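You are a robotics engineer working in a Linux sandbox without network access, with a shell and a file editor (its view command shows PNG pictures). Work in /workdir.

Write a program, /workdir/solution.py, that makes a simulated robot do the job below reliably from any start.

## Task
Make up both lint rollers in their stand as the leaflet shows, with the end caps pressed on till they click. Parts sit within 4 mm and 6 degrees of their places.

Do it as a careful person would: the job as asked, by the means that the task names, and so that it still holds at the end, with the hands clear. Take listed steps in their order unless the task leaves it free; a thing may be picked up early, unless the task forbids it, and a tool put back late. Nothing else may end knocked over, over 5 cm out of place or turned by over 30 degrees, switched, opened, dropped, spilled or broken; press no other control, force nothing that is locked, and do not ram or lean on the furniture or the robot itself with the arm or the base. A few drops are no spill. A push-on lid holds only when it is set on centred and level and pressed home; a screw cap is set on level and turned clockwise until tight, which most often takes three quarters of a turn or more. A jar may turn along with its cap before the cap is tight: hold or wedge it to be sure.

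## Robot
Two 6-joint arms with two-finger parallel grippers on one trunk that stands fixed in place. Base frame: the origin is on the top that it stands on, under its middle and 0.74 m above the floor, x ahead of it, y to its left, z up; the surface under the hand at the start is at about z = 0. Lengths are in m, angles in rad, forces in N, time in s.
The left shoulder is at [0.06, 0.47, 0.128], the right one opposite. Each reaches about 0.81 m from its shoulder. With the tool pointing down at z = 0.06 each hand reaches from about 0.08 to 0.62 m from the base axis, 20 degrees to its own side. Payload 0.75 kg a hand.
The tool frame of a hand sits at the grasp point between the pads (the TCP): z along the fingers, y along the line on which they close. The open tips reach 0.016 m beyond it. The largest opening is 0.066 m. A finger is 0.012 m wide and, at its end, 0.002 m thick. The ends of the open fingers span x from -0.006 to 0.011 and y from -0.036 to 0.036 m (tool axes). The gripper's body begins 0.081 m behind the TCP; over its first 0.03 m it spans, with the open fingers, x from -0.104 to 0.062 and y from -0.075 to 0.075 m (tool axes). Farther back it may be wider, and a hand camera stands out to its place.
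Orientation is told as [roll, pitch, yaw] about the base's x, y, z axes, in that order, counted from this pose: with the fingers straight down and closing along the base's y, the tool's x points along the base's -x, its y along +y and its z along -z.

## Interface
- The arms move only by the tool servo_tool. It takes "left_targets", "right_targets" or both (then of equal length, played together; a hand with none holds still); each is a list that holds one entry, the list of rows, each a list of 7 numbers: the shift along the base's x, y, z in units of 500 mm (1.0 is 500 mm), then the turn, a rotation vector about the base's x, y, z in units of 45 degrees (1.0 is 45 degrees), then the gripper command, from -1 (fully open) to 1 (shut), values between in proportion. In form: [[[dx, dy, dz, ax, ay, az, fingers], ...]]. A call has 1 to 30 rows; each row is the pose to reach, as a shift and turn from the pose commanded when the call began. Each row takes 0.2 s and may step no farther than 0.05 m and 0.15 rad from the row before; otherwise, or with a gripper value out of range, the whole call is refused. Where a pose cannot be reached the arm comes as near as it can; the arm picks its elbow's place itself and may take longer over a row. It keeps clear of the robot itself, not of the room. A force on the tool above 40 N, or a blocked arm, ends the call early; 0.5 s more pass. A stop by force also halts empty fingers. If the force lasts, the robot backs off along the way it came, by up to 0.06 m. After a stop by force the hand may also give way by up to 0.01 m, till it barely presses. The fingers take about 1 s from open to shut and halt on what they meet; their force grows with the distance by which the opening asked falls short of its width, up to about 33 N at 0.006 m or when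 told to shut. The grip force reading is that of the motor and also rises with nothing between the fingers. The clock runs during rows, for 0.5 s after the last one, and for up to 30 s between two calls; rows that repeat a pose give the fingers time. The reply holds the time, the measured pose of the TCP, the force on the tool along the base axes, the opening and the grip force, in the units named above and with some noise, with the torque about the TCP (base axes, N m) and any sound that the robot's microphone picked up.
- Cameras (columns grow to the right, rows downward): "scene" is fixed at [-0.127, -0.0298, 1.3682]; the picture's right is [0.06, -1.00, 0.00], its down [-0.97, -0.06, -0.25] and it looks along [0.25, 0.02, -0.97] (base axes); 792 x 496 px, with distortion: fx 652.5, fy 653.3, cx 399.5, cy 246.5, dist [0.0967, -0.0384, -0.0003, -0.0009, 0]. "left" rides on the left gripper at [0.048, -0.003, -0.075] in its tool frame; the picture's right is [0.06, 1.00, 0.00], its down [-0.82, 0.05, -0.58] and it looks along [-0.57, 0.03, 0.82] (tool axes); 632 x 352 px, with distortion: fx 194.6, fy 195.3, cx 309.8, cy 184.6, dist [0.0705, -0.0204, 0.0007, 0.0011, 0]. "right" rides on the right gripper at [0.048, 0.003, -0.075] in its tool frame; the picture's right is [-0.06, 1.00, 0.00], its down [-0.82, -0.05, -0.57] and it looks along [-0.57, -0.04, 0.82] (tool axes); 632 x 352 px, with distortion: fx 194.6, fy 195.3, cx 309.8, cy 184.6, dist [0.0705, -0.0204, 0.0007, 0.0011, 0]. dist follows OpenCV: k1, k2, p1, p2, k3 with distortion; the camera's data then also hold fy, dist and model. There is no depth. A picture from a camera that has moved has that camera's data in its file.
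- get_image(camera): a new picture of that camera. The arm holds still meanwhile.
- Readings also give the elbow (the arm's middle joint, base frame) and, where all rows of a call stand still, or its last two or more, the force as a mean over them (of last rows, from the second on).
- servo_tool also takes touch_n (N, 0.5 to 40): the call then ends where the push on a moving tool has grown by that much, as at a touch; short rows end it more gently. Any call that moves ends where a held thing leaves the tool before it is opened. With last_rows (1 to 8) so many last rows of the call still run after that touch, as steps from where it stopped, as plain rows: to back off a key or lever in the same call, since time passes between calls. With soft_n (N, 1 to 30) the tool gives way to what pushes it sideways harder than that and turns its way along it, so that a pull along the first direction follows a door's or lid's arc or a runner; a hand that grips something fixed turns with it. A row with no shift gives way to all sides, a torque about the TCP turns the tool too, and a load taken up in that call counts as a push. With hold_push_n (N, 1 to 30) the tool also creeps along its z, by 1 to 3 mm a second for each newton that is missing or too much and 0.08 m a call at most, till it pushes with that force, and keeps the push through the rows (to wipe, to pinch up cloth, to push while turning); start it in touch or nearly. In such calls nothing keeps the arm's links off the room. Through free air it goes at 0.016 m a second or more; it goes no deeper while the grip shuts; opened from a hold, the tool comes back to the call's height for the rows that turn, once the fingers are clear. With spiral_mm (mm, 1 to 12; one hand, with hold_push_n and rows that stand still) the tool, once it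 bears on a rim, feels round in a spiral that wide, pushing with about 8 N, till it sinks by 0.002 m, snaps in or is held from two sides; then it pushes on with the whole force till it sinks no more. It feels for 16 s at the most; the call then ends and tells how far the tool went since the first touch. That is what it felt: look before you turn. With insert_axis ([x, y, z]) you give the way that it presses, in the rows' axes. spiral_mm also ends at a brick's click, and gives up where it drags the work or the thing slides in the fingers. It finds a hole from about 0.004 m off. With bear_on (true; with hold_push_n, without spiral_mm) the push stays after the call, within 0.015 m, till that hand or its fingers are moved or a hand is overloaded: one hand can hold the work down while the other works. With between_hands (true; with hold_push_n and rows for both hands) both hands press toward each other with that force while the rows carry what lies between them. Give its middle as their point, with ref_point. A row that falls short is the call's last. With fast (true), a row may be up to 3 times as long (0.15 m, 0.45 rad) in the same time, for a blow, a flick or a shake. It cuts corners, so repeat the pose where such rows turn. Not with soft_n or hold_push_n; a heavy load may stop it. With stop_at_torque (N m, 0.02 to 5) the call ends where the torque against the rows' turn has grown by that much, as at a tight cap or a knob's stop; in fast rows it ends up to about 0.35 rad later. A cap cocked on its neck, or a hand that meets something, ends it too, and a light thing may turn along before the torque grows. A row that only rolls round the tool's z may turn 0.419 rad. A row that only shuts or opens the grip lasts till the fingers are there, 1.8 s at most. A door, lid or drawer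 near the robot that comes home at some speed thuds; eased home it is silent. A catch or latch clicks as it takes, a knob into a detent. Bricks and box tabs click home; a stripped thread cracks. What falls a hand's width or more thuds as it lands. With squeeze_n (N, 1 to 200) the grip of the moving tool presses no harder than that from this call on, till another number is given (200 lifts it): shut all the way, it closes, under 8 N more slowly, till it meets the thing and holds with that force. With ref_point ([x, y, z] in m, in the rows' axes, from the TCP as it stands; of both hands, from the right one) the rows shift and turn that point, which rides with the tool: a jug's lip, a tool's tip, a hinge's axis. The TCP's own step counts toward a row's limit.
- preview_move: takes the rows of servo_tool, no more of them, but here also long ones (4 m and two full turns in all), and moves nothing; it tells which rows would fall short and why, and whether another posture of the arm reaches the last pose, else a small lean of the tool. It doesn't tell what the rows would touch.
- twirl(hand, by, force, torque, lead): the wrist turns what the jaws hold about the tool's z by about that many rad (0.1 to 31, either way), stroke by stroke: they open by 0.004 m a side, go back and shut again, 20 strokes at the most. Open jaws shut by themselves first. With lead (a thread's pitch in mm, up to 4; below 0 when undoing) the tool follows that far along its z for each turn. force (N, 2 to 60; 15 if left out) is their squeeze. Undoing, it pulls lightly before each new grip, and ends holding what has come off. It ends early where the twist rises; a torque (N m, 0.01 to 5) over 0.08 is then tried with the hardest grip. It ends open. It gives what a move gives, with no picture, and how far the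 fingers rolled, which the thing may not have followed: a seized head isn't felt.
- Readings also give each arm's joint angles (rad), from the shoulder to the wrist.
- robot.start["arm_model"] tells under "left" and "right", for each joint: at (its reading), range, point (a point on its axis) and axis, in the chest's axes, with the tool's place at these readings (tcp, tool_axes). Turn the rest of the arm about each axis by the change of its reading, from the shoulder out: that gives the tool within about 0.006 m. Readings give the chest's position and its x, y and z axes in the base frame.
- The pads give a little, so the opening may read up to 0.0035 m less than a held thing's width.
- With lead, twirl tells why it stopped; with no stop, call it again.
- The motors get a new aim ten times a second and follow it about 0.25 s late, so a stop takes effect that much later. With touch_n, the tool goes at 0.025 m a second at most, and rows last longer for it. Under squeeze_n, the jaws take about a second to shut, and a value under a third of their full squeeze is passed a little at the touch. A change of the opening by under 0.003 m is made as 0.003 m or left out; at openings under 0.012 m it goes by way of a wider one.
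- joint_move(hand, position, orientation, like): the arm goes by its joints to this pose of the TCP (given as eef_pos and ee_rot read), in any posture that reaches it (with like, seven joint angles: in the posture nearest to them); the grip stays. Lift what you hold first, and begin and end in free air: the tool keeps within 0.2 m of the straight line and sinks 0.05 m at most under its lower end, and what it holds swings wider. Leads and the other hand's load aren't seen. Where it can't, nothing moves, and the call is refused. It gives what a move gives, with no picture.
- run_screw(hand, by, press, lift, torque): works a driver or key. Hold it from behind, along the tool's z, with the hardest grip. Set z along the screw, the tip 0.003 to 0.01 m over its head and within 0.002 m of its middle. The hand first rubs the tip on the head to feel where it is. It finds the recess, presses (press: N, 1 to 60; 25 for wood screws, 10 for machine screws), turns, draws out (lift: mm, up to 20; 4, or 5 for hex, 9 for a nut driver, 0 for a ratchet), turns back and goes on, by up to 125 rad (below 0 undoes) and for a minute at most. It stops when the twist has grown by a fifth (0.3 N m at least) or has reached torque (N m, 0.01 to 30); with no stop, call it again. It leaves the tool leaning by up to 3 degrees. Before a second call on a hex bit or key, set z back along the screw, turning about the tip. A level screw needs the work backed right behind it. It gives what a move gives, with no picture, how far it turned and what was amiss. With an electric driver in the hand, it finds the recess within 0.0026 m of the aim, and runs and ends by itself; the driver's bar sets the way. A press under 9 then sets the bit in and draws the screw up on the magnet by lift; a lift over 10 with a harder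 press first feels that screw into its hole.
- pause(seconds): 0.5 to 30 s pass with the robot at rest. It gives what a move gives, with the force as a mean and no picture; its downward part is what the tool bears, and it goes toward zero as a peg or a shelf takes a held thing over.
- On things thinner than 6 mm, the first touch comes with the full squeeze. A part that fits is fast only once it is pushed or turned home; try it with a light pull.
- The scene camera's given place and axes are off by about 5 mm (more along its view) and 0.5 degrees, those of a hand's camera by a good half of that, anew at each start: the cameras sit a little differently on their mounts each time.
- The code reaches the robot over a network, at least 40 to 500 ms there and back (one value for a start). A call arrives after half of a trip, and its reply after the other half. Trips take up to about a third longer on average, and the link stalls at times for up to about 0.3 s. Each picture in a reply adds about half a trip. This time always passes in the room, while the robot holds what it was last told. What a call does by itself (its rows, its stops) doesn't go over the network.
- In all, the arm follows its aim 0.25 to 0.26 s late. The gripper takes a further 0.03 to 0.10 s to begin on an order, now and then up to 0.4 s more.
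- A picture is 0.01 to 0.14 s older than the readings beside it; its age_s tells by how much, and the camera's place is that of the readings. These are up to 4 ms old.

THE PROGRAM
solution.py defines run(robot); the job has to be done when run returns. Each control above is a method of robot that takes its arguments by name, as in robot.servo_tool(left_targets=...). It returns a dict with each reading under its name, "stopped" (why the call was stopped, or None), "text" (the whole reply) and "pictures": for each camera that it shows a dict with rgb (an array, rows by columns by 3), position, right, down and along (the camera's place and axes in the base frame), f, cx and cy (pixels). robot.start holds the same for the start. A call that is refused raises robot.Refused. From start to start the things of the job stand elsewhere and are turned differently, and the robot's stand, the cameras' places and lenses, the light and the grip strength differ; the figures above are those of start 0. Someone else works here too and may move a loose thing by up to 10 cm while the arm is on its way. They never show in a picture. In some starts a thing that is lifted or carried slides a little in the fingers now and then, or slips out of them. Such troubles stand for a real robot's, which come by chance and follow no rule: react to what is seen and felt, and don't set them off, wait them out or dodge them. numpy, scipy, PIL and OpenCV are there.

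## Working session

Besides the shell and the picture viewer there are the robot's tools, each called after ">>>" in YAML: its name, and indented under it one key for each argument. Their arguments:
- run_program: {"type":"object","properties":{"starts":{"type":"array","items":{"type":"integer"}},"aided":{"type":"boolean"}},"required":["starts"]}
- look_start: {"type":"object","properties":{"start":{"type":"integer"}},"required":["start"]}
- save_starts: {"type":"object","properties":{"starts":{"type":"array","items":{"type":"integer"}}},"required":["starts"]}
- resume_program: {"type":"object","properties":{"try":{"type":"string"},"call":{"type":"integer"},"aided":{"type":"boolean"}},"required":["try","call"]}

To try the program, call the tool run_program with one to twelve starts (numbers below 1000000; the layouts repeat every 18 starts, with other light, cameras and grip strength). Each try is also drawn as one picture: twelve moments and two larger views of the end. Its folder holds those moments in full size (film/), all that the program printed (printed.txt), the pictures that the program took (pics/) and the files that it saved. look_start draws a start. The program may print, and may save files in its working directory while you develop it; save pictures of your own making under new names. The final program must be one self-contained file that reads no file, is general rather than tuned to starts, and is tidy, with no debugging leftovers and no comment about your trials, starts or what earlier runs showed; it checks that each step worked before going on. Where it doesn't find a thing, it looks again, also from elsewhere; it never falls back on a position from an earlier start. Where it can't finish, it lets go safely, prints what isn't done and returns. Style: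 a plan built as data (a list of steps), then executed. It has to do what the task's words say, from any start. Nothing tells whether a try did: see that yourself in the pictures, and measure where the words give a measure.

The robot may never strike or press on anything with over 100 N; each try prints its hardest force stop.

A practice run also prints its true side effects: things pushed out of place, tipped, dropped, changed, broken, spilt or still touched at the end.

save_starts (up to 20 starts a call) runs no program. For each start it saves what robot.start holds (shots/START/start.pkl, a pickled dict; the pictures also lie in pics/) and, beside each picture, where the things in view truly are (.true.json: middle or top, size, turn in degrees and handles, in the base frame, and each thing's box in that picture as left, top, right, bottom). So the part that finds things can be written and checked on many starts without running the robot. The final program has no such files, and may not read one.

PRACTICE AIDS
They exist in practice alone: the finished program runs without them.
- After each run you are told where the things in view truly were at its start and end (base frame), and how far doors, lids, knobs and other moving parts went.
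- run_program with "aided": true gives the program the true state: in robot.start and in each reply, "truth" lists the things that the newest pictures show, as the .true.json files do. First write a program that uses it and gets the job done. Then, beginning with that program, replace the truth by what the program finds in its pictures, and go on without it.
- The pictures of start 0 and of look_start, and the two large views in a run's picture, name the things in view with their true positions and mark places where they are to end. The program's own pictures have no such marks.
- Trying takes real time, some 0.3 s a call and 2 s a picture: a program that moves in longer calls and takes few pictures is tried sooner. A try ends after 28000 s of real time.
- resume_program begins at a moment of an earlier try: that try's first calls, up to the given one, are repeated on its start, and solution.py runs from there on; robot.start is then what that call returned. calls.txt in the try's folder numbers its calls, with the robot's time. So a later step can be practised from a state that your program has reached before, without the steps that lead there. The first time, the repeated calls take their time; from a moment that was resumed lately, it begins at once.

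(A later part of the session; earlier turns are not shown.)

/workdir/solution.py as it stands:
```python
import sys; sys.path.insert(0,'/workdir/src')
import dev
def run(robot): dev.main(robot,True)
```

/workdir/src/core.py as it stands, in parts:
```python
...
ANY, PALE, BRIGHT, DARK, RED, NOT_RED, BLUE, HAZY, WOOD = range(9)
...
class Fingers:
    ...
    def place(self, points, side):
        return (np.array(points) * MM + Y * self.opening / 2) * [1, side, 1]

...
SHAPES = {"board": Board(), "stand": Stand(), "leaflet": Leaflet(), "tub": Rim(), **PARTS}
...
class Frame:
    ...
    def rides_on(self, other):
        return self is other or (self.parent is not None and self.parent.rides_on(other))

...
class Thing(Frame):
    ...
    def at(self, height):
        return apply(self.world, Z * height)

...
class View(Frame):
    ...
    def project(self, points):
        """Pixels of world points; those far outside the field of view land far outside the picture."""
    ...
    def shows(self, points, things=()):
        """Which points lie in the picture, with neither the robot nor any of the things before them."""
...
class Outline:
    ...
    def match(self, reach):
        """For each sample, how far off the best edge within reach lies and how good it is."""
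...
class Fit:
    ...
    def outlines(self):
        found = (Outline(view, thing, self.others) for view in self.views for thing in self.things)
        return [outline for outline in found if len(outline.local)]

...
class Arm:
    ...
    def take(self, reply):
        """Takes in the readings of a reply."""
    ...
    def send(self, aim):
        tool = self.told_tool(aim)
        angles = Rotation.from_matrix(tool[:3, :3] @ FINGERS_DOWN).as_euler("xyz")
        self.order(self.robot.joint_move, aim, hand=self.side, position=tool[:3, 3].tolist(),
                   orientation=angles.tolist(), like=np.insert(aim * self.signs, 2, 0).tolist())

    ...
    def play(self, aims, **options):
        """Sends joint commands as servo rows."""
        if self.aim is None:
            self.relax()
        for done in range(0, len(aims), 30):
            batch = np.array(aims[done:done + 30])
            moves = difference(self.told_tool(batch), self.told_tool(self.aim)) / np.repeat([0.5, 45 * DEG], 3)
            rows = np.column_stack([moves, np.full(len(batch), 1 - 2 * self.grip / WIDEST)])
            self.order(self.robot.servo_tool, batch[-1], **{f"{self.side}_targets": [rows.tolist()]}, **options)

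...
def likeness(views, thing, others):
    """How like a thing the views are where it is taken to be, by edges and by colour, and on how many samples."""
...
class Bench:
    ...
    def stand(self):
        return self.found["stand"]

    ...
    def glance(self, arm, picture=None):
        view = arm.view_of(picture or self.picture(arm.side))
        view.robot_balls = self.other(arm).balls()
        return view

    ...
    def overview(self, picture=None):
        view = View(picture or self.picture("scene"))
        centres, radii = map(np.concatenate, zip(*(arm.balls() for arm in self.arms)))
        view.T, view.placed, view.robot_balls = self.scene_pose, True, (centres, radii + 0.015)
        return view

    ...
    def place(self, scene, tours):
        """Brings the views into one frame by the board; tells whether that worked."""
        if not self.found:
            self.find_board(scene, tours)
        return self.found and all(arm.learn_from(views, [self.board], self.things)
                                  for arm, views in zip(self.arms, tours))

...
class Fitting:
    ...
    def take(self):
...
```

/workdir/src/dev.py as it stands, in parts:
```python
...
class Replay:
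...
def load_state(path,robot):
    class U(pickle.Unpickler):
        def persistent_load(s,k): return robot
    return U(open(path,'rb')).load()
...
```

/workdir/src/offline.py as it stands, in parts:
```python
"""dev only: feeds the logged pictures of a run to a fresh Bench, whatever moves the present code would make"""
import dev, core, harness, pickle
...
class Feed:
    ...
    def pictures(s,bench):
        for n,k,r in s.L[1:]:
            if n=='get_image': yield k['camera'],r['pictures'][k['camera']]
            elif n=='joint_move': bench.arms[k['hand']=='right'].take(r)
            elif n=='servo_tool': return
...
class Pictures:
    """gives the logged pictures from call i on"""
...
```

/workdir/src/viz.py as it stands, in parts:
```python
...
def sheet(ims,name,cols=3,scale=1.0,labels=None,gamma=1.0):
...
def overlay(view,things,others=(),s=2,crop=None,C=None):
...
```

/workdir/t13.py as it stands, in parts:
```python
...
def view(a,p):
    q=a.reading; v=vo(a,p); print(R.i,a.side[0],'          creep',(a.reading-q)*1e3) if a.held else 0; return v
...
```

```bash
cd /workdir; cp final_v3.py solution.py; grep -E "TROUBLE|low|kept|found" runs/034_start230/out.txt | cut -c1-170 | head -70; grep -E "plan|TROUBLE|CAUGHT" runs/034_start228/out.txt | cut -c1-150; ls runs/034_start230/*.pkl; ls runs/034_start230/dump | tr '\n' ' '
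```

```text
36 found stand [ 209.6   17.1    8. ] [ 0.  0.  1.] [0.84, 0.84, 0.73, 0.73, 0.49]
36 found leaflet [380.  -44.4   0. ] [ 0.5  0.   0.9] [0.79, 0.79, 0.77, 0.77, 0.26]
36 found tub [ 278.  -505.6    0. ] [ 0.  0.  1.] [0.63, 0.63, 0.63, 0.63, 0.57]
36 found spool [ 290.1  308.4    8. ] [ 0.  0.  1.] [0.75, 0.75, 0.37, 0.37, 0.37]
36 found pink handle [ 127.4 -180.4   30. ] [ 1. -0.  0.] [0.79, 0.79, 0.67, 0.67, 0.61]
36 found pink cap [ 330.3 -322.3    8. ] [ 0.  0.  1.] [0.71, 0.7, 0.57, 0.56, 0.49]
36 found white handle [ 102.2  220.2   37.5] [ 1. -0.  0.] [0.89, 0.88, 0.55, 0.54, 0.52]
36 found long roll [ 313.3  405.7   19.5] [-0.  1.  0.] [0.94, 0.94, 0.94, 0.93, 0.35]
36 found short roll [ 213.6 -255.1    8. ] [ 0.  0.  1.] [0.86, 0.86, 0.79, 0.79, 0.36]
36 found white cap [ 94.1  68.7   8. ] [ 0.  0.  1.] [0.7, 0.7, 0.41, 0.4, 0.4]
36 found cover [ 93.7 -19.7   8. ] [ 0.  0.  1.] [0.68, 0.68, 0.39, 0.39, 0.38]
241 kept stand 0.39 112.37 129
264 kept stand 0.47 113.26 130
268 kept stand 0.44 113.26 130
272 kept stand 0.47 113.26 130
292 kept stand 0.45 112.26 129
301 kept stand 0.46 112.26 129
314 kept stand 0.38 112.26 129
357 kept stand 0.48 112.26 129
374 kept stand 0.46 112.26 129
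379 kept stand 0.37 112.26 129
383 kept stand 0.32 113.26 130
383 TROUBLE the stand has been moved
387 kept stand 0.33 113.26 130
387 found stand [ 210.2   17.1    8. ] [ 0.  0.  1.] [0.55, 0.55, 0.32, 0.32, 0.31]
484 TROUBLE the stand cannot be found
488 kept stand 0.45 113.26 130
492 kept stand 0.34 113.26 130
496 kept stand 0.21 113.26 130
496 TROUBLE the stand has been moved
500 kept stand 0.19 113.26 130
500 found stand [ 210.1   17.1    8. ] [ 0.  0.  1.] [0.53, 0.53, 0.3, 0.29, 0.29]
606 TROUBLE the stand cannot be found
610 kept stand 0.46 113.26 130
620 kept stand 0.46 113.26 130
622 kept stand 0.47 113.26 130
633 kept stand 0.46 113.26 130
637 kept stand 0.41 113.26 130
641 kept stand 0.45 113.26 130
656 kept stand 0.44 113.26 130
663 kept stand 0.46 113.26 130
673 kept stand 0.47 113.26 130
677 kept stand 0.44 113.26 130
681 kept stand 0.45 113.26 130
38 plan pink handle right 1.19 slope 25.0 h 59.96 [ 0.6  0.3  1.7  0.4  1.4  0.4]
83 plan short roll left 1.41 slope 45.0 h 38.12 [-1.5  0.6  1.3  0.6  0.6 -0.9]
131 plan pink cap right 1.8 slope 45.0 h 17.78 [ 0.9  0.2  2.1 -0.8  1.3  2.4]
178 plan white handle left 1.37 slope 15.0 h 76.04 [-0.9  0.5  1.4  0.1  1.8 -1. ]
228 plan spool left 1.92 slope 45.0 h 54.12 [ 0.1  0.1  2.1 -0.5  1.6  2.6]
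292 plan long roll left 1.57 slope 45.0 h 54.12 [-1.2  0.1  2.1  0.7  1.4 -2.3]
338 plan white cap left 0.96 slope 55.0 h 19.01 [-1.6  0.2  2.1  0.8  0.8 -1.6]
378 plan cover right 2.77 slope 35.0 h 86.72 [ 0.8  0.6  1.3 -0.8  1.8  2.2]
runs/034_start230/log.pkl
runs/034_start230/state_036_0.pkl
runs/034_start230/state_078_1.pkl
runs/034_start230/state_131_2.pkl
runs/034_start230/state_177_3.pkl
runs/034_start230/state_240_4.pkl
runs/034_start230/state_291_5.pkl
runs/034_start230/state_346_6.pkl
runs/034_start230/state_655_7.pkl
043_sight_pinkhandle.pkl 045_sight_pinkhandle.pkl 060_measure_pinkhandle.pkl 065_measure_pinkhandle.pkl 068_measure_pinkhandle.pkl 072_measure_pinkhandle.pkl 076_measure_pinkhandle.pkl 090_sight_shortroll.pkl 092_sight_shortroll.pkl 108_measure_shortroll.pkl 118_measure_shortroll.pkl 121_measure_shortroll.pkl 125_measure_shortroll.pkl 129_measure_shortroll.pkl 141_sight_pinkcap.pkl 143_sight_pinkcap.pkl 161_measure_pinkcap.pkl 167_measure_pinkcap.pkl 170_measure_pinkcap.pkl 175_measure_pinkcap.pkl 186_sight_whitehandle.pkl 188_sight_whitehandle.pkl 204_measure_whitehandle.pkl 214_measure_whitehandle.pkl 223_measure_whitehandle.pkl 227_measure_whitehandle.pkl 230_measure_whitehandle.pkl 234_measure_whitehandle.pkl 238_measure_whitehandle.pkl 253_sight_spool.pkl 255_sight_spool.pkl 269_measure_spool.pkl 276_measure_spool.pkl 279_measure_spool.pkl 285_measure_spool.pkl 289_measure_spool.pkl 302_sight_longroll.pkl 304_sight_longroll.pkl 321_measure_longroll.pkl 331_measure_longroll.pkl 334_measure_longroll.pkl 340_measure_longroll.pkl 344_measure_longroll.pkl 358_sight_whitecap.pkl 360_sight_whitecap.pkl 380_measure_whitecap.pkl 623_sight_whitecap.pkl 625_sight_whitecap.pkl 638_measure_whitecap.pkl 645_measure_whitecap.pkl 648_measure_whitecap.pkl 653_measure_whitecap.pkl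 664_sight_cover.pkl 666_sight_cover.pkl 678_measure_cover.pkl 688_measure_cover.pkl 691_measure_cover.pkl 697_measure_cover.pkl 701_measure_cover.pkl 704_measure_cover.pkl 708_measure_cover.pkl 
```

```bash
cd /workdir && cat > t90.py <<'E'
import sys; sys.path.insert(0,'src')
import cv2, numpy as np, viz, glob
r='runs/033_start230/pics/'
sc=sorted(glob.glob(r+'*scene.png'))
names=[sc[1].split('/')[-1][:3],'296','305','317','324','351']
ims=[cv2.imread(r+n+'_scene.png')[170:330,270:450,::-1] for n in names]
viz.sheet(ims,'a',3,2.4,names,gamma=.7)
E
python3 t90.py
```

```text
[ WARN:0@0.034] global loadsave.cpp:275 findDecoder imread_('runs/033_start230/pics/296_scene.png'): can't open/read file: check file path/integrity
Traceback (most recent call last):
  File "/workdir/t90.py", line 6, in <module>
    ims=[cv2.imread(r+n+'_scene.png')[170:330,270:450,::-1] for n in names]
         ~~~~~~~~~~~~~~~~~~~~~~~~~~~~^^^^^^^^^^^^^^^^^^^^^^
TypeError: 'NoneType' object is not subscriptable
```

View /workdir/pics/a.png

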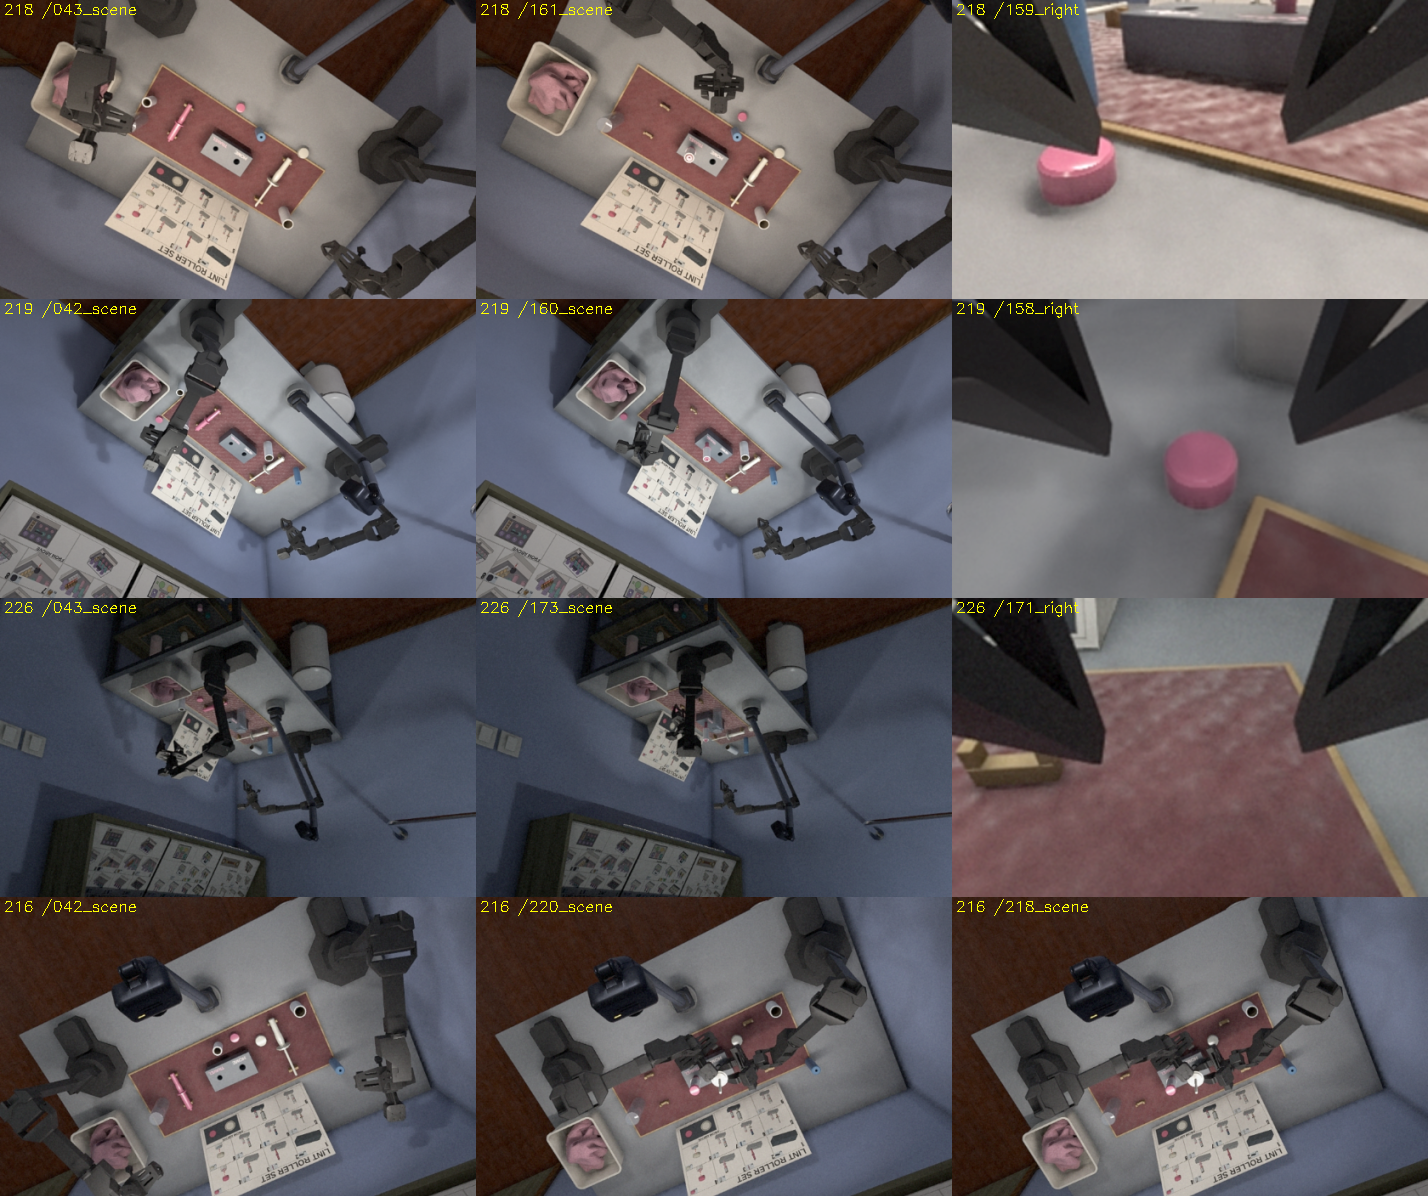

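```bash
cd /workdir && export OMP_NUM_THREADS=1 OPENBLAS_NUM_THREADS=1 && cat > t90.py <<'E'
import sys; sys.path.insert(0,'src')
from offline import *
import viz
run='034_start230'
R=Pictures(run,0)
B=dev.load_state(f'runs/{run}/state_346_6.pkl',R)
o=B.outlines['stand']; c=B.stand.at(.04)
ims=[];labs=[]
def crop(v): return viz.overlay(v,[],s=5,crop=(c,45))
def marked(v):
    im=cv2.resize(np.clip(v.rgb,0,255).astype(np.uint8),None,fx=5,fy=5,interpolation=cv2.INTER_CUBIC)
    seen=v.shows(o.points,[t for t in B.things if t.name!='stand'])
    for u,s in zip(o.pixels,seen): cv2.circle(im,tuple(np.rint((u+.5)*5-.5).astype(int)),1,(0,255,0) if s else (255,0,0),-1)
    k=(v.project(c)*5).astype(int); return im[k[1]-225:k[1]+225,k[0]-225:k[0]+225]
ims+=[crop(o.view),marked(o.view)]; labs+=['ref','ref']
for i in (78,131,240,382):
    R.i=i; v=B.overview(); ims.append(crop(v)); labs.append(R.i)
viz.sheet(ims,'a',3,1,labs,gamma=.7)
print(B.scene_pose, o.view.focal)
E
python3 t90.py
```

```text
[[ 0.8 -0.4  0.5 -0.4]
 [-0.6 -0.5  0.6 -0.9]
 [-0.  -0.8 -0.6  1. ]
 [ 0.   0.   0.   1. ]] [ 652.5  653.3]
```

View /workdir/pics/a.png

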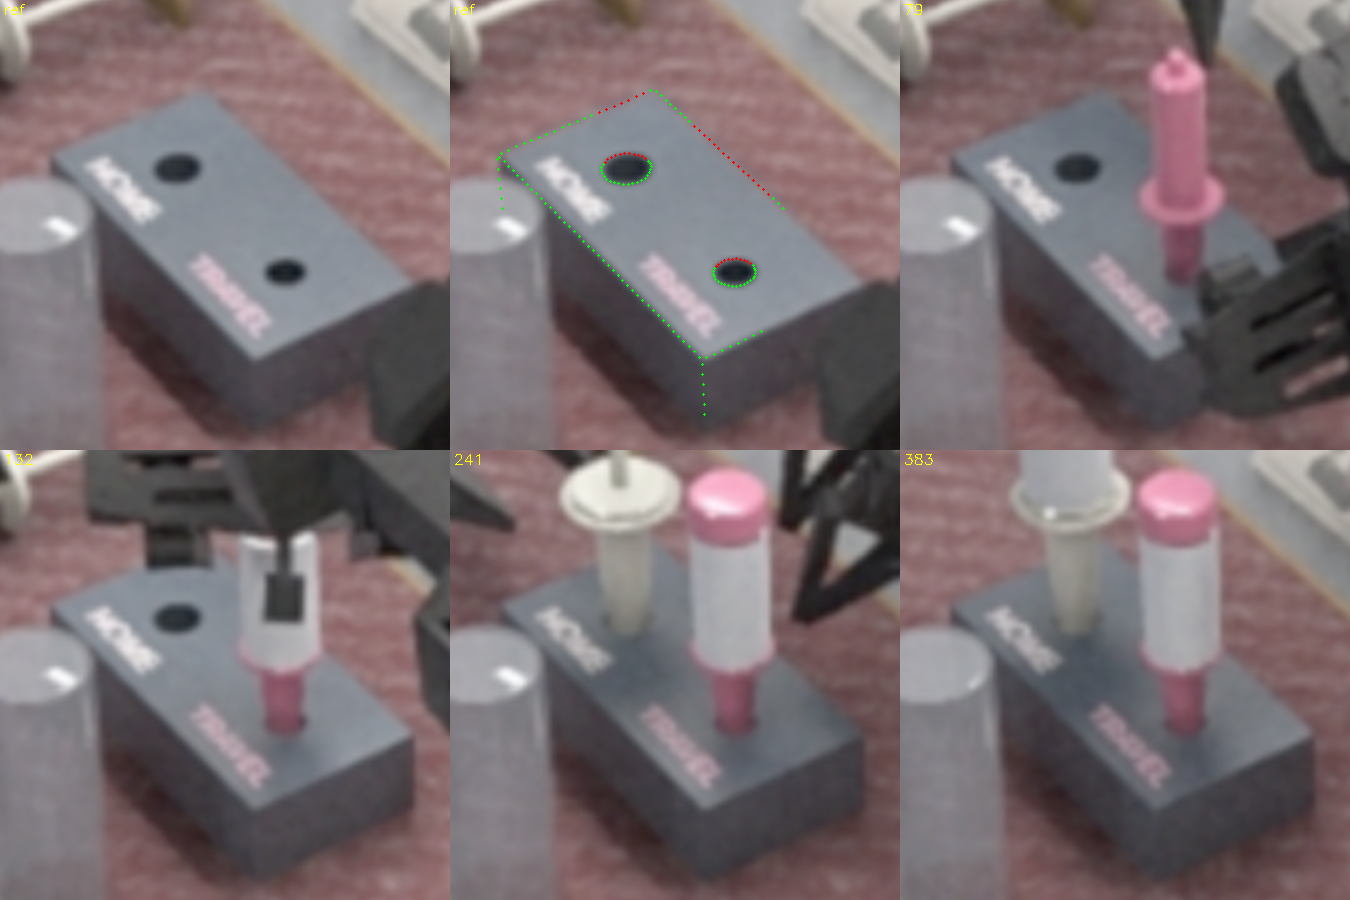

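```bash
cd /workdir && export OMP_NUM_THREADS=1 OPENBLAS_NUM_THREADS=1 && cat > t91.py <<'E'
import sys; sys.path.insert(0,'src')
from offline import *
import viz, pickle
run='034_start230'
# replay from the checkpoint and keep every search's inputs
R=dev.Replay(run); R.i=346; R.n=0
B=dev.load_state(f'runs/{run}/state_346_6.pkl',R)
for n,p in B.found.items(): p.shape=SHAPES[n]
L=R.L; sets=[]; cur={'left':[],'right':[]}
for i in range(388,607):
    n,k,r=L[i]
    if n=='get_image':
        c=k['camera']; p=r['pictures'][c]
        if c=='scene':
            if len(cur['right'])>=4:
                sc=B.overview(p); ok=B.place(sc,[cur['left'],cur['right']]); sets.append((i,sc,cur['left']+cur['right'],ok))
            cur={'left':[],'right':[]}
        else: cur[c].append(B.glance(B.arms[c=='right'],p))
    else:
        for a in B.arms: a.take(r)
pickle.dump(sets,open('/tmp/sets230.pkl','wb'))
riders=[t for t in B.found.values() if t.rides_on(B.stand)]
rest=[t for t in B.things if t not in riders]
class Bare(Stand):
    def edges(s,eye,f):
        r=super().edges(eye,f); return r[r[:,9]!=DARK]
bare=Thing('stand',B.stand.T,shape=Bare())
for i,sc,V,ok in sets:
    P=[v for v in [sc,*V] if v.placed]
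    print(i,ok,len(P),'plain',likeness(P,B.stand,rest),'riders',likeness(P,B.stand,B.things),'bare',likeness(P,bare,rest),'both',likeness(P,bare,B.things),'rider support',[round(likeness(P,t,B.things)[0],2) for t in riders[1:]])
i,sc,V,ok=sets[0]
viz.sheet([viz.overlay(v,[bare],B.things,s=3,crop=(B.stand.at(.05),70)) for v in [sc,*V]],'a',4,.85,gamma=.7)
E
python3 t91.py
```

```text
411 False 1 plain (0.5791532068062331, 177) riders (0.6659193713324324, 132) bare (0.5658702879493327, 113) both (0.6814447966848093, 90) rider support [0.59, 0.26, 0.71, 0.7, 0.75, 0.79]
429 False 1 plain (0.5884713878691159, 177) riders (0.6732422822010808, 132) bare (0.5770774117402517, 113) both (0.6870515267308743, 90) rider support [0.59, 0.26, 0.71, 0.7, 0.76, 0.79]
448 False 1 plain (0.5876799451443343, 177) riders (0.6704096267621601, 132) bare (0.5729552973129388, 113) both (0.6805661179212924, 90) rider support [0.58, 0.25, 0.71, 0.71, 0.75, 0.79]
466 False 1 plain (0.5754625908393618, 177) riders (0.6604899877553412, 132) bare (0.557802021580695, 113) both (0.6683316052543741, 90) rider support [0.59, 0.25, 0.71, 0.7, 0.75, 0.8]
484 False 1 plain (0.5824696656690165, 177) riders (0.6684098141036167, 132) bare (0.572354943934376, 113) both (0.6810353055088023, 90) rider support [0.59, 0.26, 0.71, 0.7, 0.75, 0.79]
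525 True 10 plain (0.5804600275871313, 660) riders (0.6813165778942252, 517) bare (0.6289520790473784, 482) both (0.7238886006605196, 400) rider support [0.39, 0.26, 0.56, 0.6, 0.41, 0.64]
545 False 1 plain (0.5873782962258153, 177) riders (0.672965867834143, 132) bare (0.5811074989128252, 113) both (0.6889295463437238, 90) rider support [0.58, 0.26, 0.71, 0.7, 0.75, 0.79]
565 False 1 plain (0.5791486004653597, 177) riders (0.664322487765236, 132) bare (0.5678236639218359, 113) both (0.6776816154769228, 90) rider support [0.58, 0.26, 0.7, 0.71, 0.75, 0.79]
585 False 1 plain (0.5828749025035127, 177) riders (0.6644167898848924, 132) bare (0.5657294785414039, 113) both (0.674011657818882, 90) rider support [0.58, 0.25, 0.71, 0.7, 0.76, 0.79]
606 False 1 plain (0.5840498059467228, 177) riders (0.6735114646440904, 132) bare (0.5736415829915655, 113) both (0.6866801330059883, 90) rider support [0.58, 0.26, 0.71, 0.7, 0.76, 0.79]
```

View /workdir/runs/033_start232/film.png

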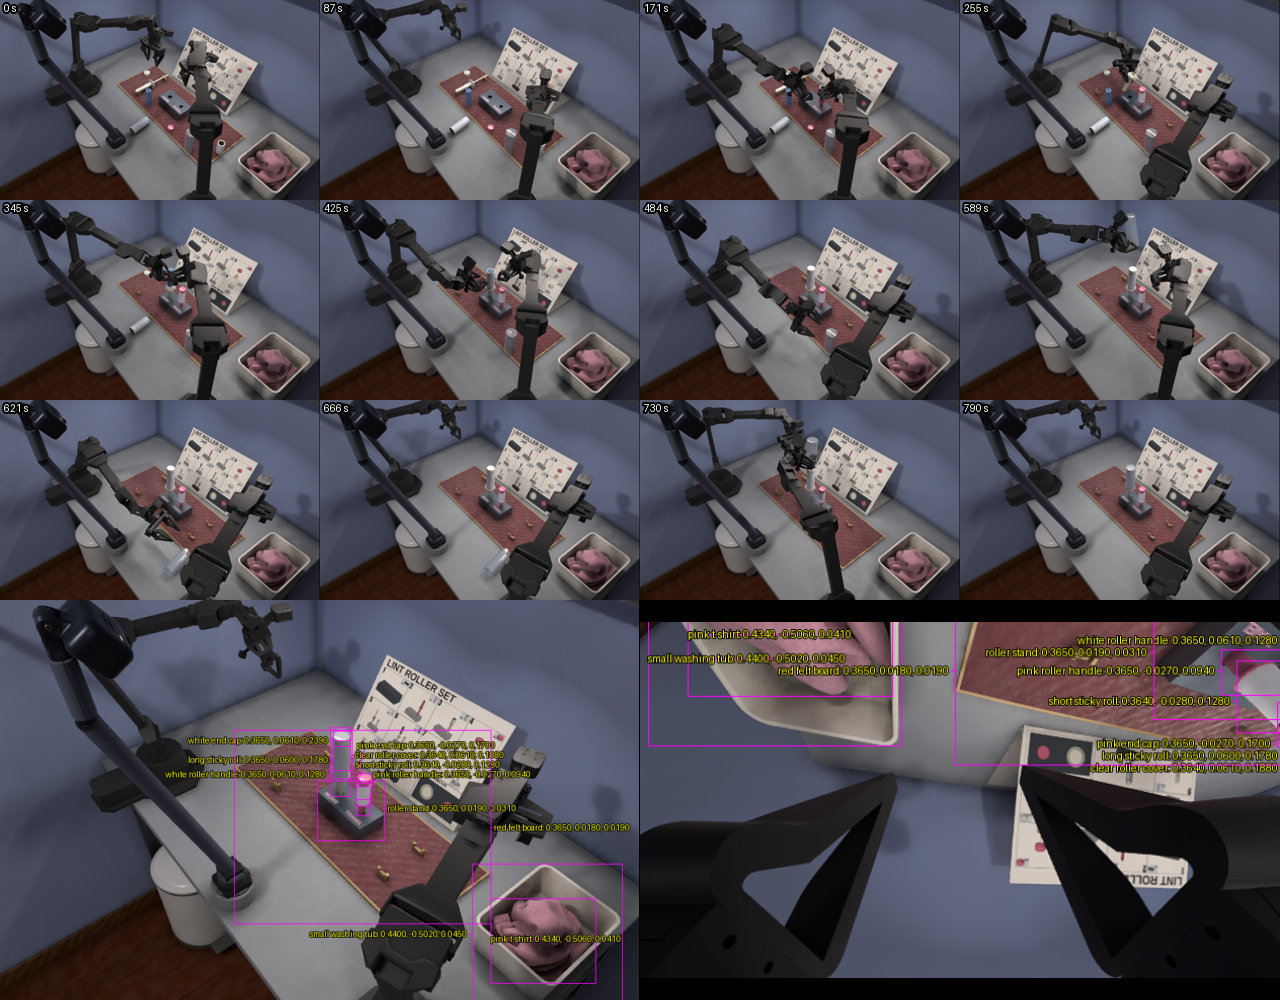

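```bash
cd /workdir && awk '$2>470 && $2<640' runs/033_start232/calls.txt | sed 's/ s / /; s/joint_move/J/; s/servo_tool/S/; s/get_image/I/' | tr '\n' ';'; echo; ls runs/033_start232/pics/*.png | xargs -n1 basename | awk -F_ '$1>405 && $1<530' | sed 's/.png//' | tr '\n' ' '; cat runs/033_start232/pics/000_left.json | cut -c1-600
```

```text
363 470.6 S;364 473.9 S;365 474.0 I;366 474.4 I;367 475.0 I;368 477.2 J;369 478.5 J;370 480.2 S;371 481.6 J;372 482.9 J;373 483.9 J;374 484.0 I;375 485.4 J;376 485.5 I;377 489.4 S;378 489.6 I;379 490.7 J;380 491.6 J;381 494.1 S;382 497.6 S;383 499.2 J;384 500.3 J;385 500.4 I;386 501.6 J;387 502.8 J;388 504.0 J;389 504.1 I;390 505.2 J;391 505.4 I;392 505.7 I;393 507.1 I;394 508.3 J;395 509.3 J;396 510.1 J;397 511.1 J;398 512.0 J;399 512.9 J;400 513.8 J;401 514.6 J;402 514.8 I;403 515.0 I;404 516.6 J;405 517.7 J;406 518.6 J;407 518.8 I;408 519.0 I;409 523.2 S;410 523.4 I;411 523.7 I;412 528.2 S;413 528.4 I;414 528.6 I;415 533.2 S;416 533.4 I;417 533.6 I;418 539.2 S;419 539.4 I;420 539.6 I;421 544.9 S;422 545.0 I;423 545.4 I;424 551.2 S;425 551.3 I;426 551.7 I;427 556.9 S;428 558.9 S;429 559.1 I;430 559.4 I;431 561.3 J;432 562.2 J;433 563.1 J;434 563.2 I;435 563.6 I;436 565.6 J;437 566.4 J;438 567.3 J;439 570.1 pause;440 576.8 S;441 581.5 S;442 581.7 I;443 581.9 I;444 582.2 I;445 583.6 J;446 584.8 J;447 584.9 I;448 586.0 J;449 587.2 J;450 588.4 J;451 588.5 I;452 589.6 J;453 589.7 I;454 590.0 I;455 594.0 pause;456 594.1 I;457 594.3 I;458 594.6 I;459 596.4 J;460 597.6 J;461 598.9 J;462 600.3 J;463 600.5 I;464 606.2 S;465 607.5 S;466 611.0 S;467 611.1 I;468 613.7 J;469 615.0 J;470 616.4 J;471 617.8 J;472 619.2 J;473 620.5 J;474 620.6 I;475 621.8 J;476 622.0 I;477 624.9 pause;478 625.0 I;479 625.3 I;480 625.6 I;481 629.9 J;482 631.0 J;483 632.3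 J;484 633.6 J;485 634.9 J;486 636.2 J;487 637.5 J;488 638.7 J;489 638.9 I;
411_scene 415_scene 417_right 418_left 419_scene 428_right 429_left 433_right 434_left 436_right 437_left 439_right 440_left 442_right 443_left 446_right 447_left 449_right 450_left 452_right 453_left 456_right 457_left 461_right 462_left 471_scene 472_left 473_right 476_scene 480_scene 482_right 483_left 485_scene 486_left 487_right 492_left 496_scene 503_scene 505_left 507_scene 508_left 509_right 518_left 521_left 523_left 527_left 529_left {"position": [0.2765, 0.1426, 0.3362], "right": [-0.0589, 0.9983, 0.0093], "down": [0.8205, 0.0431, 0.57], "along": [0.5687, 0.0411, -0.8216], "f": 194.6, "cx": 309.8, "cy": 184.6, "fy": 195.3, "dist": [0.0705, -0.0204, 0.0007, 0.0011, 0], "model": "radial", "age_s": 0.042}
```

```bash
cd /workdir && cat > t92.py <<'E'
import sys; sys.path.insert(0,'src')
import cv2, numpy as np, viz, glob
r='runs/033_start232/pics/'
names='433_right 434_left 436_right 437_left 439_right 442_right 446_right 449_right 452_right 453_left 456_right 457_left 461_right 462_left 473_right 472_left 482_right 483_left 492_left 505_left'.split()
ims=[cv2.imread(r+n+'.png')[::-1,::-1,::-1][:,130:500] for n in names]
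viz.sheet(ims,'a',5,.85,names,gamma=.8)
E
python3 t92.py
```

```text
(no output)
```

View /workdir/pics/a.png

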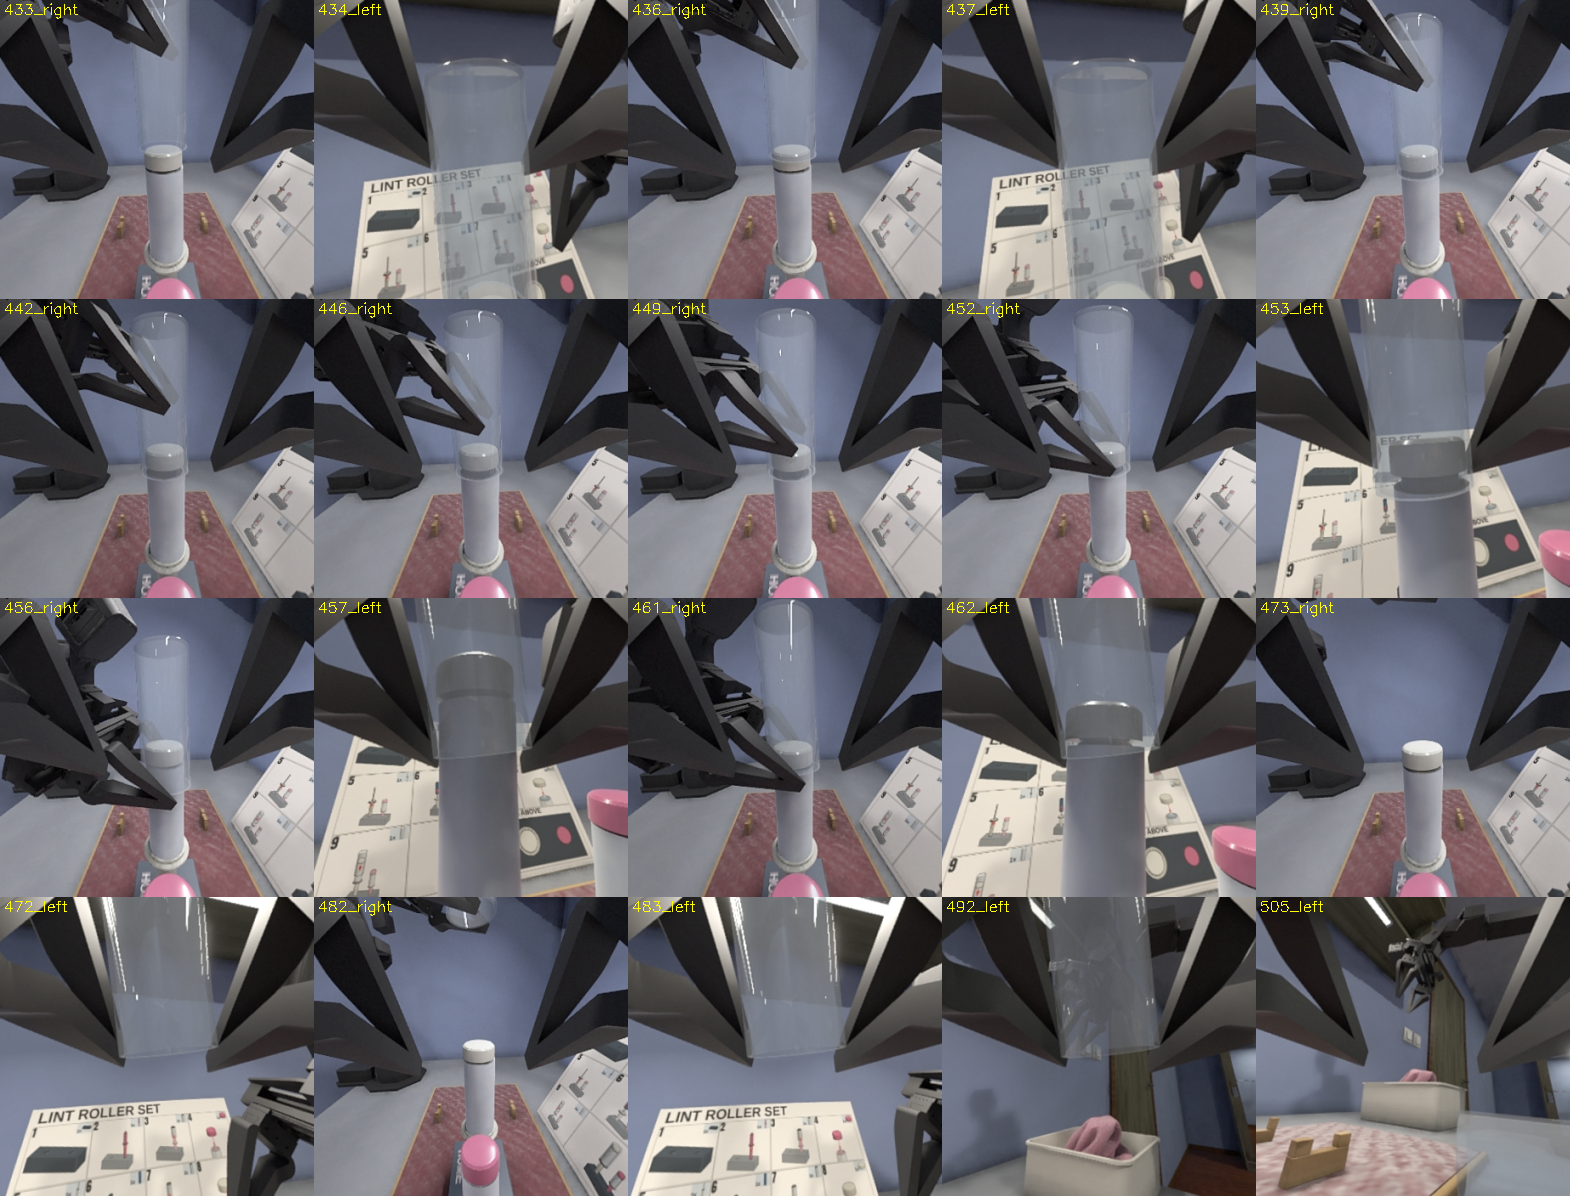

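```bash
cd /workdir; cat > t93.py <<'E'
import glob,re,collections,numpy as np
D=collections.defaultdict(list)
for f in sorted(glob.glob('runs/02[0-9]_*/out.txt')+glob.glob('runs/03*/out.txt')):
    part=None
    for l in open(f):
        m=re.match(r'\d+ plan (.*?) (left|right)',l)
        if m: part=m[1]
        m=re.match(r'(\d+) slide \[(.*)\] (\S+)',l)
        if m:
            z=float(m[2].split()[2]); D[part].append((f.split('/')[1],int(m[1]),z,float(m[3])*1e3,last))
            last=z
        m=re.match(r'\d+ measure .* foot \[(.*?)\]',l)
        if m: last=float(m[1].split()[2])
ends={'pink handle':0,'short roll':80,'white handle':0,'spool':112,'long roll':112,'cover':121}
for p,v in D.items():
    mid=[(r,n,round(z-(l-30),1),z) for r,n,z,h,l in v if l-30>ends[p]]
    lag=np.array([m[2] for m in mid])
    if len(lag): print(p,len(lag),np.percentile(lag,[5,50,95,100]),[m for m in mid if m[2]>3.5])
E
python3 t93.py; grep -c CAUGHT runs/0[23]*/out.txt | grep -v ":0" | tr '\n' ' '; grep -h -B1 CAUGHT runs/0[23]*/out.txt | grep measure | awk '{print $3,$4}' | sort | uniq -c; grep -h "measure cover" runs/034_start232/out.txt | cut -c1-200;  grep -h "vs truth cover" runs/034_start232/out.txt | cut -c1-200
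```

```text
pink handle 44 [-0.84   0.75   1.885  2.9  ] []
short roll 68 [-2.365 -0.2    1.2    1.5  ] []
white handle 45 [-1.88 -0.2   1.36  1.7 ] []
spool 177 [-2.98 -0.5   1.1   1.8 ] []
long roll 166 [-2.1   -0.5    1.425  2.1  ] []
cover 171 [-2.85 -0.6   1.15  2.4 ] []
runs/020_start123/out.txt:1 runs/021_start131/out.txt:1 runs/021_start132/out.txt:3 runs/024_start139/out.txt:5 runs/025_start139/out.txt:2 runs/025_start142/out.txt:1 runs/026_start147/out.txt:1 runs/026_start150/out.txt:6 runs/026_start152/out.txt:2 runs/027_start154/out.txt:1 runs/027_start157/out.txt:1 runs/027_start158/out.txt:1 runs/027_start162/out.txt:1 runs/031_start139/out.txt:3 runs/031_start151/out.txt:2 runs/031_start204/out.txt:1 runs/031_start205/out.txt:3 408 measure cover foot [ -0.5   1.7 252.1] tilt [-0.4 -0.2] change [-0.6 -1.   0.3  3.7 -3.8 -5.4] like 0.52 0.0 0.61 0.51 0.65 0.73 [[0.43, 138.0], [0.47, 198.0]] handle [ 1.2  0.   0. ] [ 0.  -0.1]
418 measure cover foot [  0.5  -1.  232.1] tilt [-0.1 -0.2] change [ 0.1 -0.5  1.2  3.  -5.6 -4.3] like 0.51 0.0 0.64 0.41 0.67 0.63 [[0.41, 170.0], [0.47, 200.0]] handle [ 1.2 -0.   0. ] [ 0.1 -0.1]
421 measure cover foot [   1.7    2.1  226.5] tilt [ 0.  -0.2] change [-0.3  0.1  0.1 -0.7 -3.7  1. ] like 0.53 0.0 0.61 0.41 0.67 0.61 [[0.47, 162.0], [0.47, 199.0]] handle [ 1.2 -0.1  0. ] [ 0.   0.
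427 measure cover foot [ -1.9   0.3 111.1] tilt [ 0.2 -0.5] change [  5.9   0.5   2.7  -4.7 -13.7   6.5] like 0.56 0.0 0.44 0.24 0.54 0.55 [[0.48, 156.0], [0.44, 147.0]] handle [ 1.3 -0.1  0. ] [-0.3 
436 measure cover foot [   0.2    1.4  118.1] tilt [ 0.  -0.4] change [ 0.2  0.   0.  -0.4 -0.2  0.7] like 0.54 0.0 0.55 0.35 0.54 0.54 [[0.43, 163.0], [0.45, 152.0]] handle [ 1.1 -0.1  0. ] [ 0.1 -0.
440 measure cover foot [ -0.   -0.2 116.7] tilt [-0.1 -0.2] change [-0.3 -0.2  0.4  1.1 -4.6 -1.4] like 0.52 0.0 0.53 0.3 0.55 0.51 [[0.41, 161.0], [0.44, 152.0]] handle [ 1.1 -0.2  0. ] [ 0.1 -0. ]
443 measure cover foot [ -0.1   0.2 107.4] tilt [-0.2  0.1] change [ 0.   0.2 -1.  -0.9  8.8  1.2] like 0.53 0.0 0.47 0.31 0.53 0.53 [[0.45, 134.0], [0.43, 124.0]] handle [ 1.1 -0.1  0. ] [ 0.4 -0.3]
447 measure cover foot [  0.3  -1.  106.3] tilt [-0.7  0.1] change [ -0.3  -0.5  -0.7 -14.   -3.7   0. ] like 0.5 0.85 0.43 0.45 0.51 0.58 [[0.41, 146.0], [0.46, 170.0]] handle [ 1.2 -0.1  0. ] [ 0.1 
390       vs truth cover [-0.9 -2.  -0.1] true tilt 0 [0.008, 0.138]
392       vs truth cover [-0.7 -1.8 -0.2] true tilt 0 [0.008, 0.138]
408       vs truth cover [ 3.3 -3.4  1.1] true tilt 0 [0.267, 0.398]
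418       vs truth cover [ 3.8 -3.6  0.1] true tilt 1 [0.247, 0.378]
421       vs truth cover [ 3.9 -3.1  0.5] true tilt 1 [0.242, 0.373]
427       vs truth cover [ 3.1 -3.2  0.1] true tilt 1 [0.127, 0.258]
436       vs truth cover [ 3.1 -3.4  0.1] true tilt 0 [0.134, 0.264]
440       vs truth cover [ 3.2 -3.9 -0.3] true tilt 0 [0.133, 0.263]
443       vs truth cover [ 3.3 -4.1  0.4] true tilt 0 [0.123, 0.253]
447       vs truth cover [ 3.7 -4.1 -0.7] true tilt 0 [0.123, 0.253]
```

```bash
cd /workdir && ls t*.py | tr '\n' ' '; for f in t81 t82 t83 t84 t85; do echo "== $f"; head -12 $f.py | cut -c1-200; done; cat stub_test.py; ls /tmp/*.pkl | wc -l; ls /tmp/first | wc -l; grep -l "best_transfer" t*.py
```

```text
t1.py t10.py t11.py t12.py t13.py t14.py t15.py t16.py t2.py t20.py t21.py t22.py t23.py t24.py t25.py t26.py t27.py t28.py t29.py t3.py t30.py t31.py t32.py t33.py t34.py t35.py t36.py t37.py t38.py t39.py t4.py t40.py t41.py t42.py t43.py t44.py t45.py t46.py t47.py t48.py t49.py t5.py t50.py t51.py t52.py t53.py t54.py t55.py t56.py t57.py t58.py t59.py t6.py t60.py t61.py t62.py t63.py t64.py t65.py t66.py t67.py t68.py t69.py t7.py t70.py t71.py t72.py t73.py t74.py t75.py t76.py t77.py t78.py t79.py t8.py t80.py t81.py t82.py t83.py t84.py t85.py t9.py t90.py t91.py t92.py t93.py truth.py == t81
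# rank of the true place among the candidates
import sys; sys.path.insert(0,'/workdir/src')
from offline import *
from multiprocessing import Pool
def get(f):
    B,V,T=pickle.load(open(f,'rb'))
    for v in V: v.rgb=v.rgb.astype(np.float32)
    for n,t in B.found.items(): t.shape=SHAPES[n]
    return B,V,T
def one(f):
    B,V,T=get(f); out={}; names=list(RESTS)
    for name in (sys.argv[2].split(',') if sys.argv[2:] else PARTS):
== t82
from t81 import *
def ring(V,name,known,board,images,mode):
    sh=PARTS[name]; cell=mode.get('cell',.004); half=int(sh.radius/cell)+4
    cells=lattice(CORNER,(EXTENT/cell).astype(int),cell,0); r=length(lattice(-half*cell*LEVEL,(2*half+1,)*2,cell,0))
    inner=sh.rings[0][0]*MM
    inside=np.clip(.5-(r-inner+.0025)/cell,0,1)
    rnd=np.exp(-((r-(inner+sh.radius)/2)/.003)**2) if mode.get('thin') else ((r-inner+.0025)/cell>.3)&((r-inner+.0025)/cell<3.5)
    pat=inside/inside.sum()-mode.get('k',.85)*rnd/rnd.sum()
    d=board.distance(cells); out=[]
    for z in ([sh.height,sh.height+.008] if mode.get('exact') else [sh.height+mode.get('dz',.002)]):
        seen=np.array([v.sample(v.project(cells+Z*z),im) for v,im in images.items()])
        t,w=np.tanh(seen[...,0]*-.5/.35),seen[...,3]
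== t83
from t81 import *
def one(f):
    B,V,T=get(f); names=list(RESTS)
    for name in sys.argv[2].split(','):
        th=B.found.get(name) or true_things(B,T)[name]
        known=B.along_with([B.found[n] for n in names[:names.index(name)] if n in B.found])
        images={v:against_ground(v,known,B.board) for v in V}; r=[]
        for i,rest in enumerate(RESTS[name]):
            c=candidates(images,name,rest,B.board)
            if abs(rest.pose[2,2]-abs(th.axis[2]))<.3:
              r+=[(i,k,round(float(s),2),np.round((Thing(name,P).middle-th.middle)[:2]*1e3).tolist(),round(float(np.degrees(np.arccos(abs(P[:3,2]@th.axis)))))) for k,(s,P) in enumerate(c) if length(fl
        if min([np.hypot(*x[3]) for x in r],default=99)>6: print(f[-7:-4],int(f[-7:-4])%18,name,th.middle*1e3,th.axis*100,*r,flush=True)
== t84
# whole search of the parts again on the cached first surveys
from t81 import *
def one(f):
    B,V,T=get(f)
    for n in PARTS: B.found.pop(n,None); B.fixtures.pop(n,None)
    M={}; W={}
    def note(*a):
        if a[0]=='found':
            M[a[1]]=a[-1][0]; best=max(locate.results,key=first)[1]
            W[a[1]]=round(max([m for m,t in locate.results if length(t.middle-best.middle)>.06],default=0),2)
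    core.note=note
    lost=B.search(V[0],V[1:],set(PARTS))
== t85
import sys,glob,json; sys.path.insert(0,'src')
import viz,cv2,numpy as np
from core import View
def pic(f):
    p=json.load(open(f[:-3]+'json')); p['rgb']=cv2.imread(f)[...,::-1].copy(); return p
run=sys.argv[1]; P=np.array(sys.argv[2].split(','),float); r=int(sys.argv[3])
fs=sorted(glob.glob(f'runs/{run}/pics/*scene.png')); ims=[]
for f in fs:
    p=pic(f); c=View(p).project(P).astype(int); im=cv2.copyMakeBorder(p['rgb'],r,r,r,r,0); ims.append(im[c[1]:c[1]+2*r,c[0]:c[0]+2*r])
viz.sheet(ims[:54],'a',9,160/2/r,[f[-13:-10] for f in fs],0.8)
L=[l.split() for l in open(f'runs/{run}/calls.txt')]; A=sorted(glob.glob(f'runs/{run}/pics/*.png'))[3:]
print([A[sum(l[3]=='get_image' for l in L[:k])-1].split('/')[-1] for k,l in enumerate(L) if l[3]=='pause'])
import sys; sys.path.insert(0,'/workdir/src')
import dev
def run(robot):
    n=dev.start_number()
    if n in (139,): dev.no_press(('pink cap','white cap'))
    if n in (139,151,128): dev.leave_on_collar()
    if n in (140,): dev.drop_on(('pink handle','short roll','spool','long roll','cover'))
    dev.main(robot,True)
50
75
```

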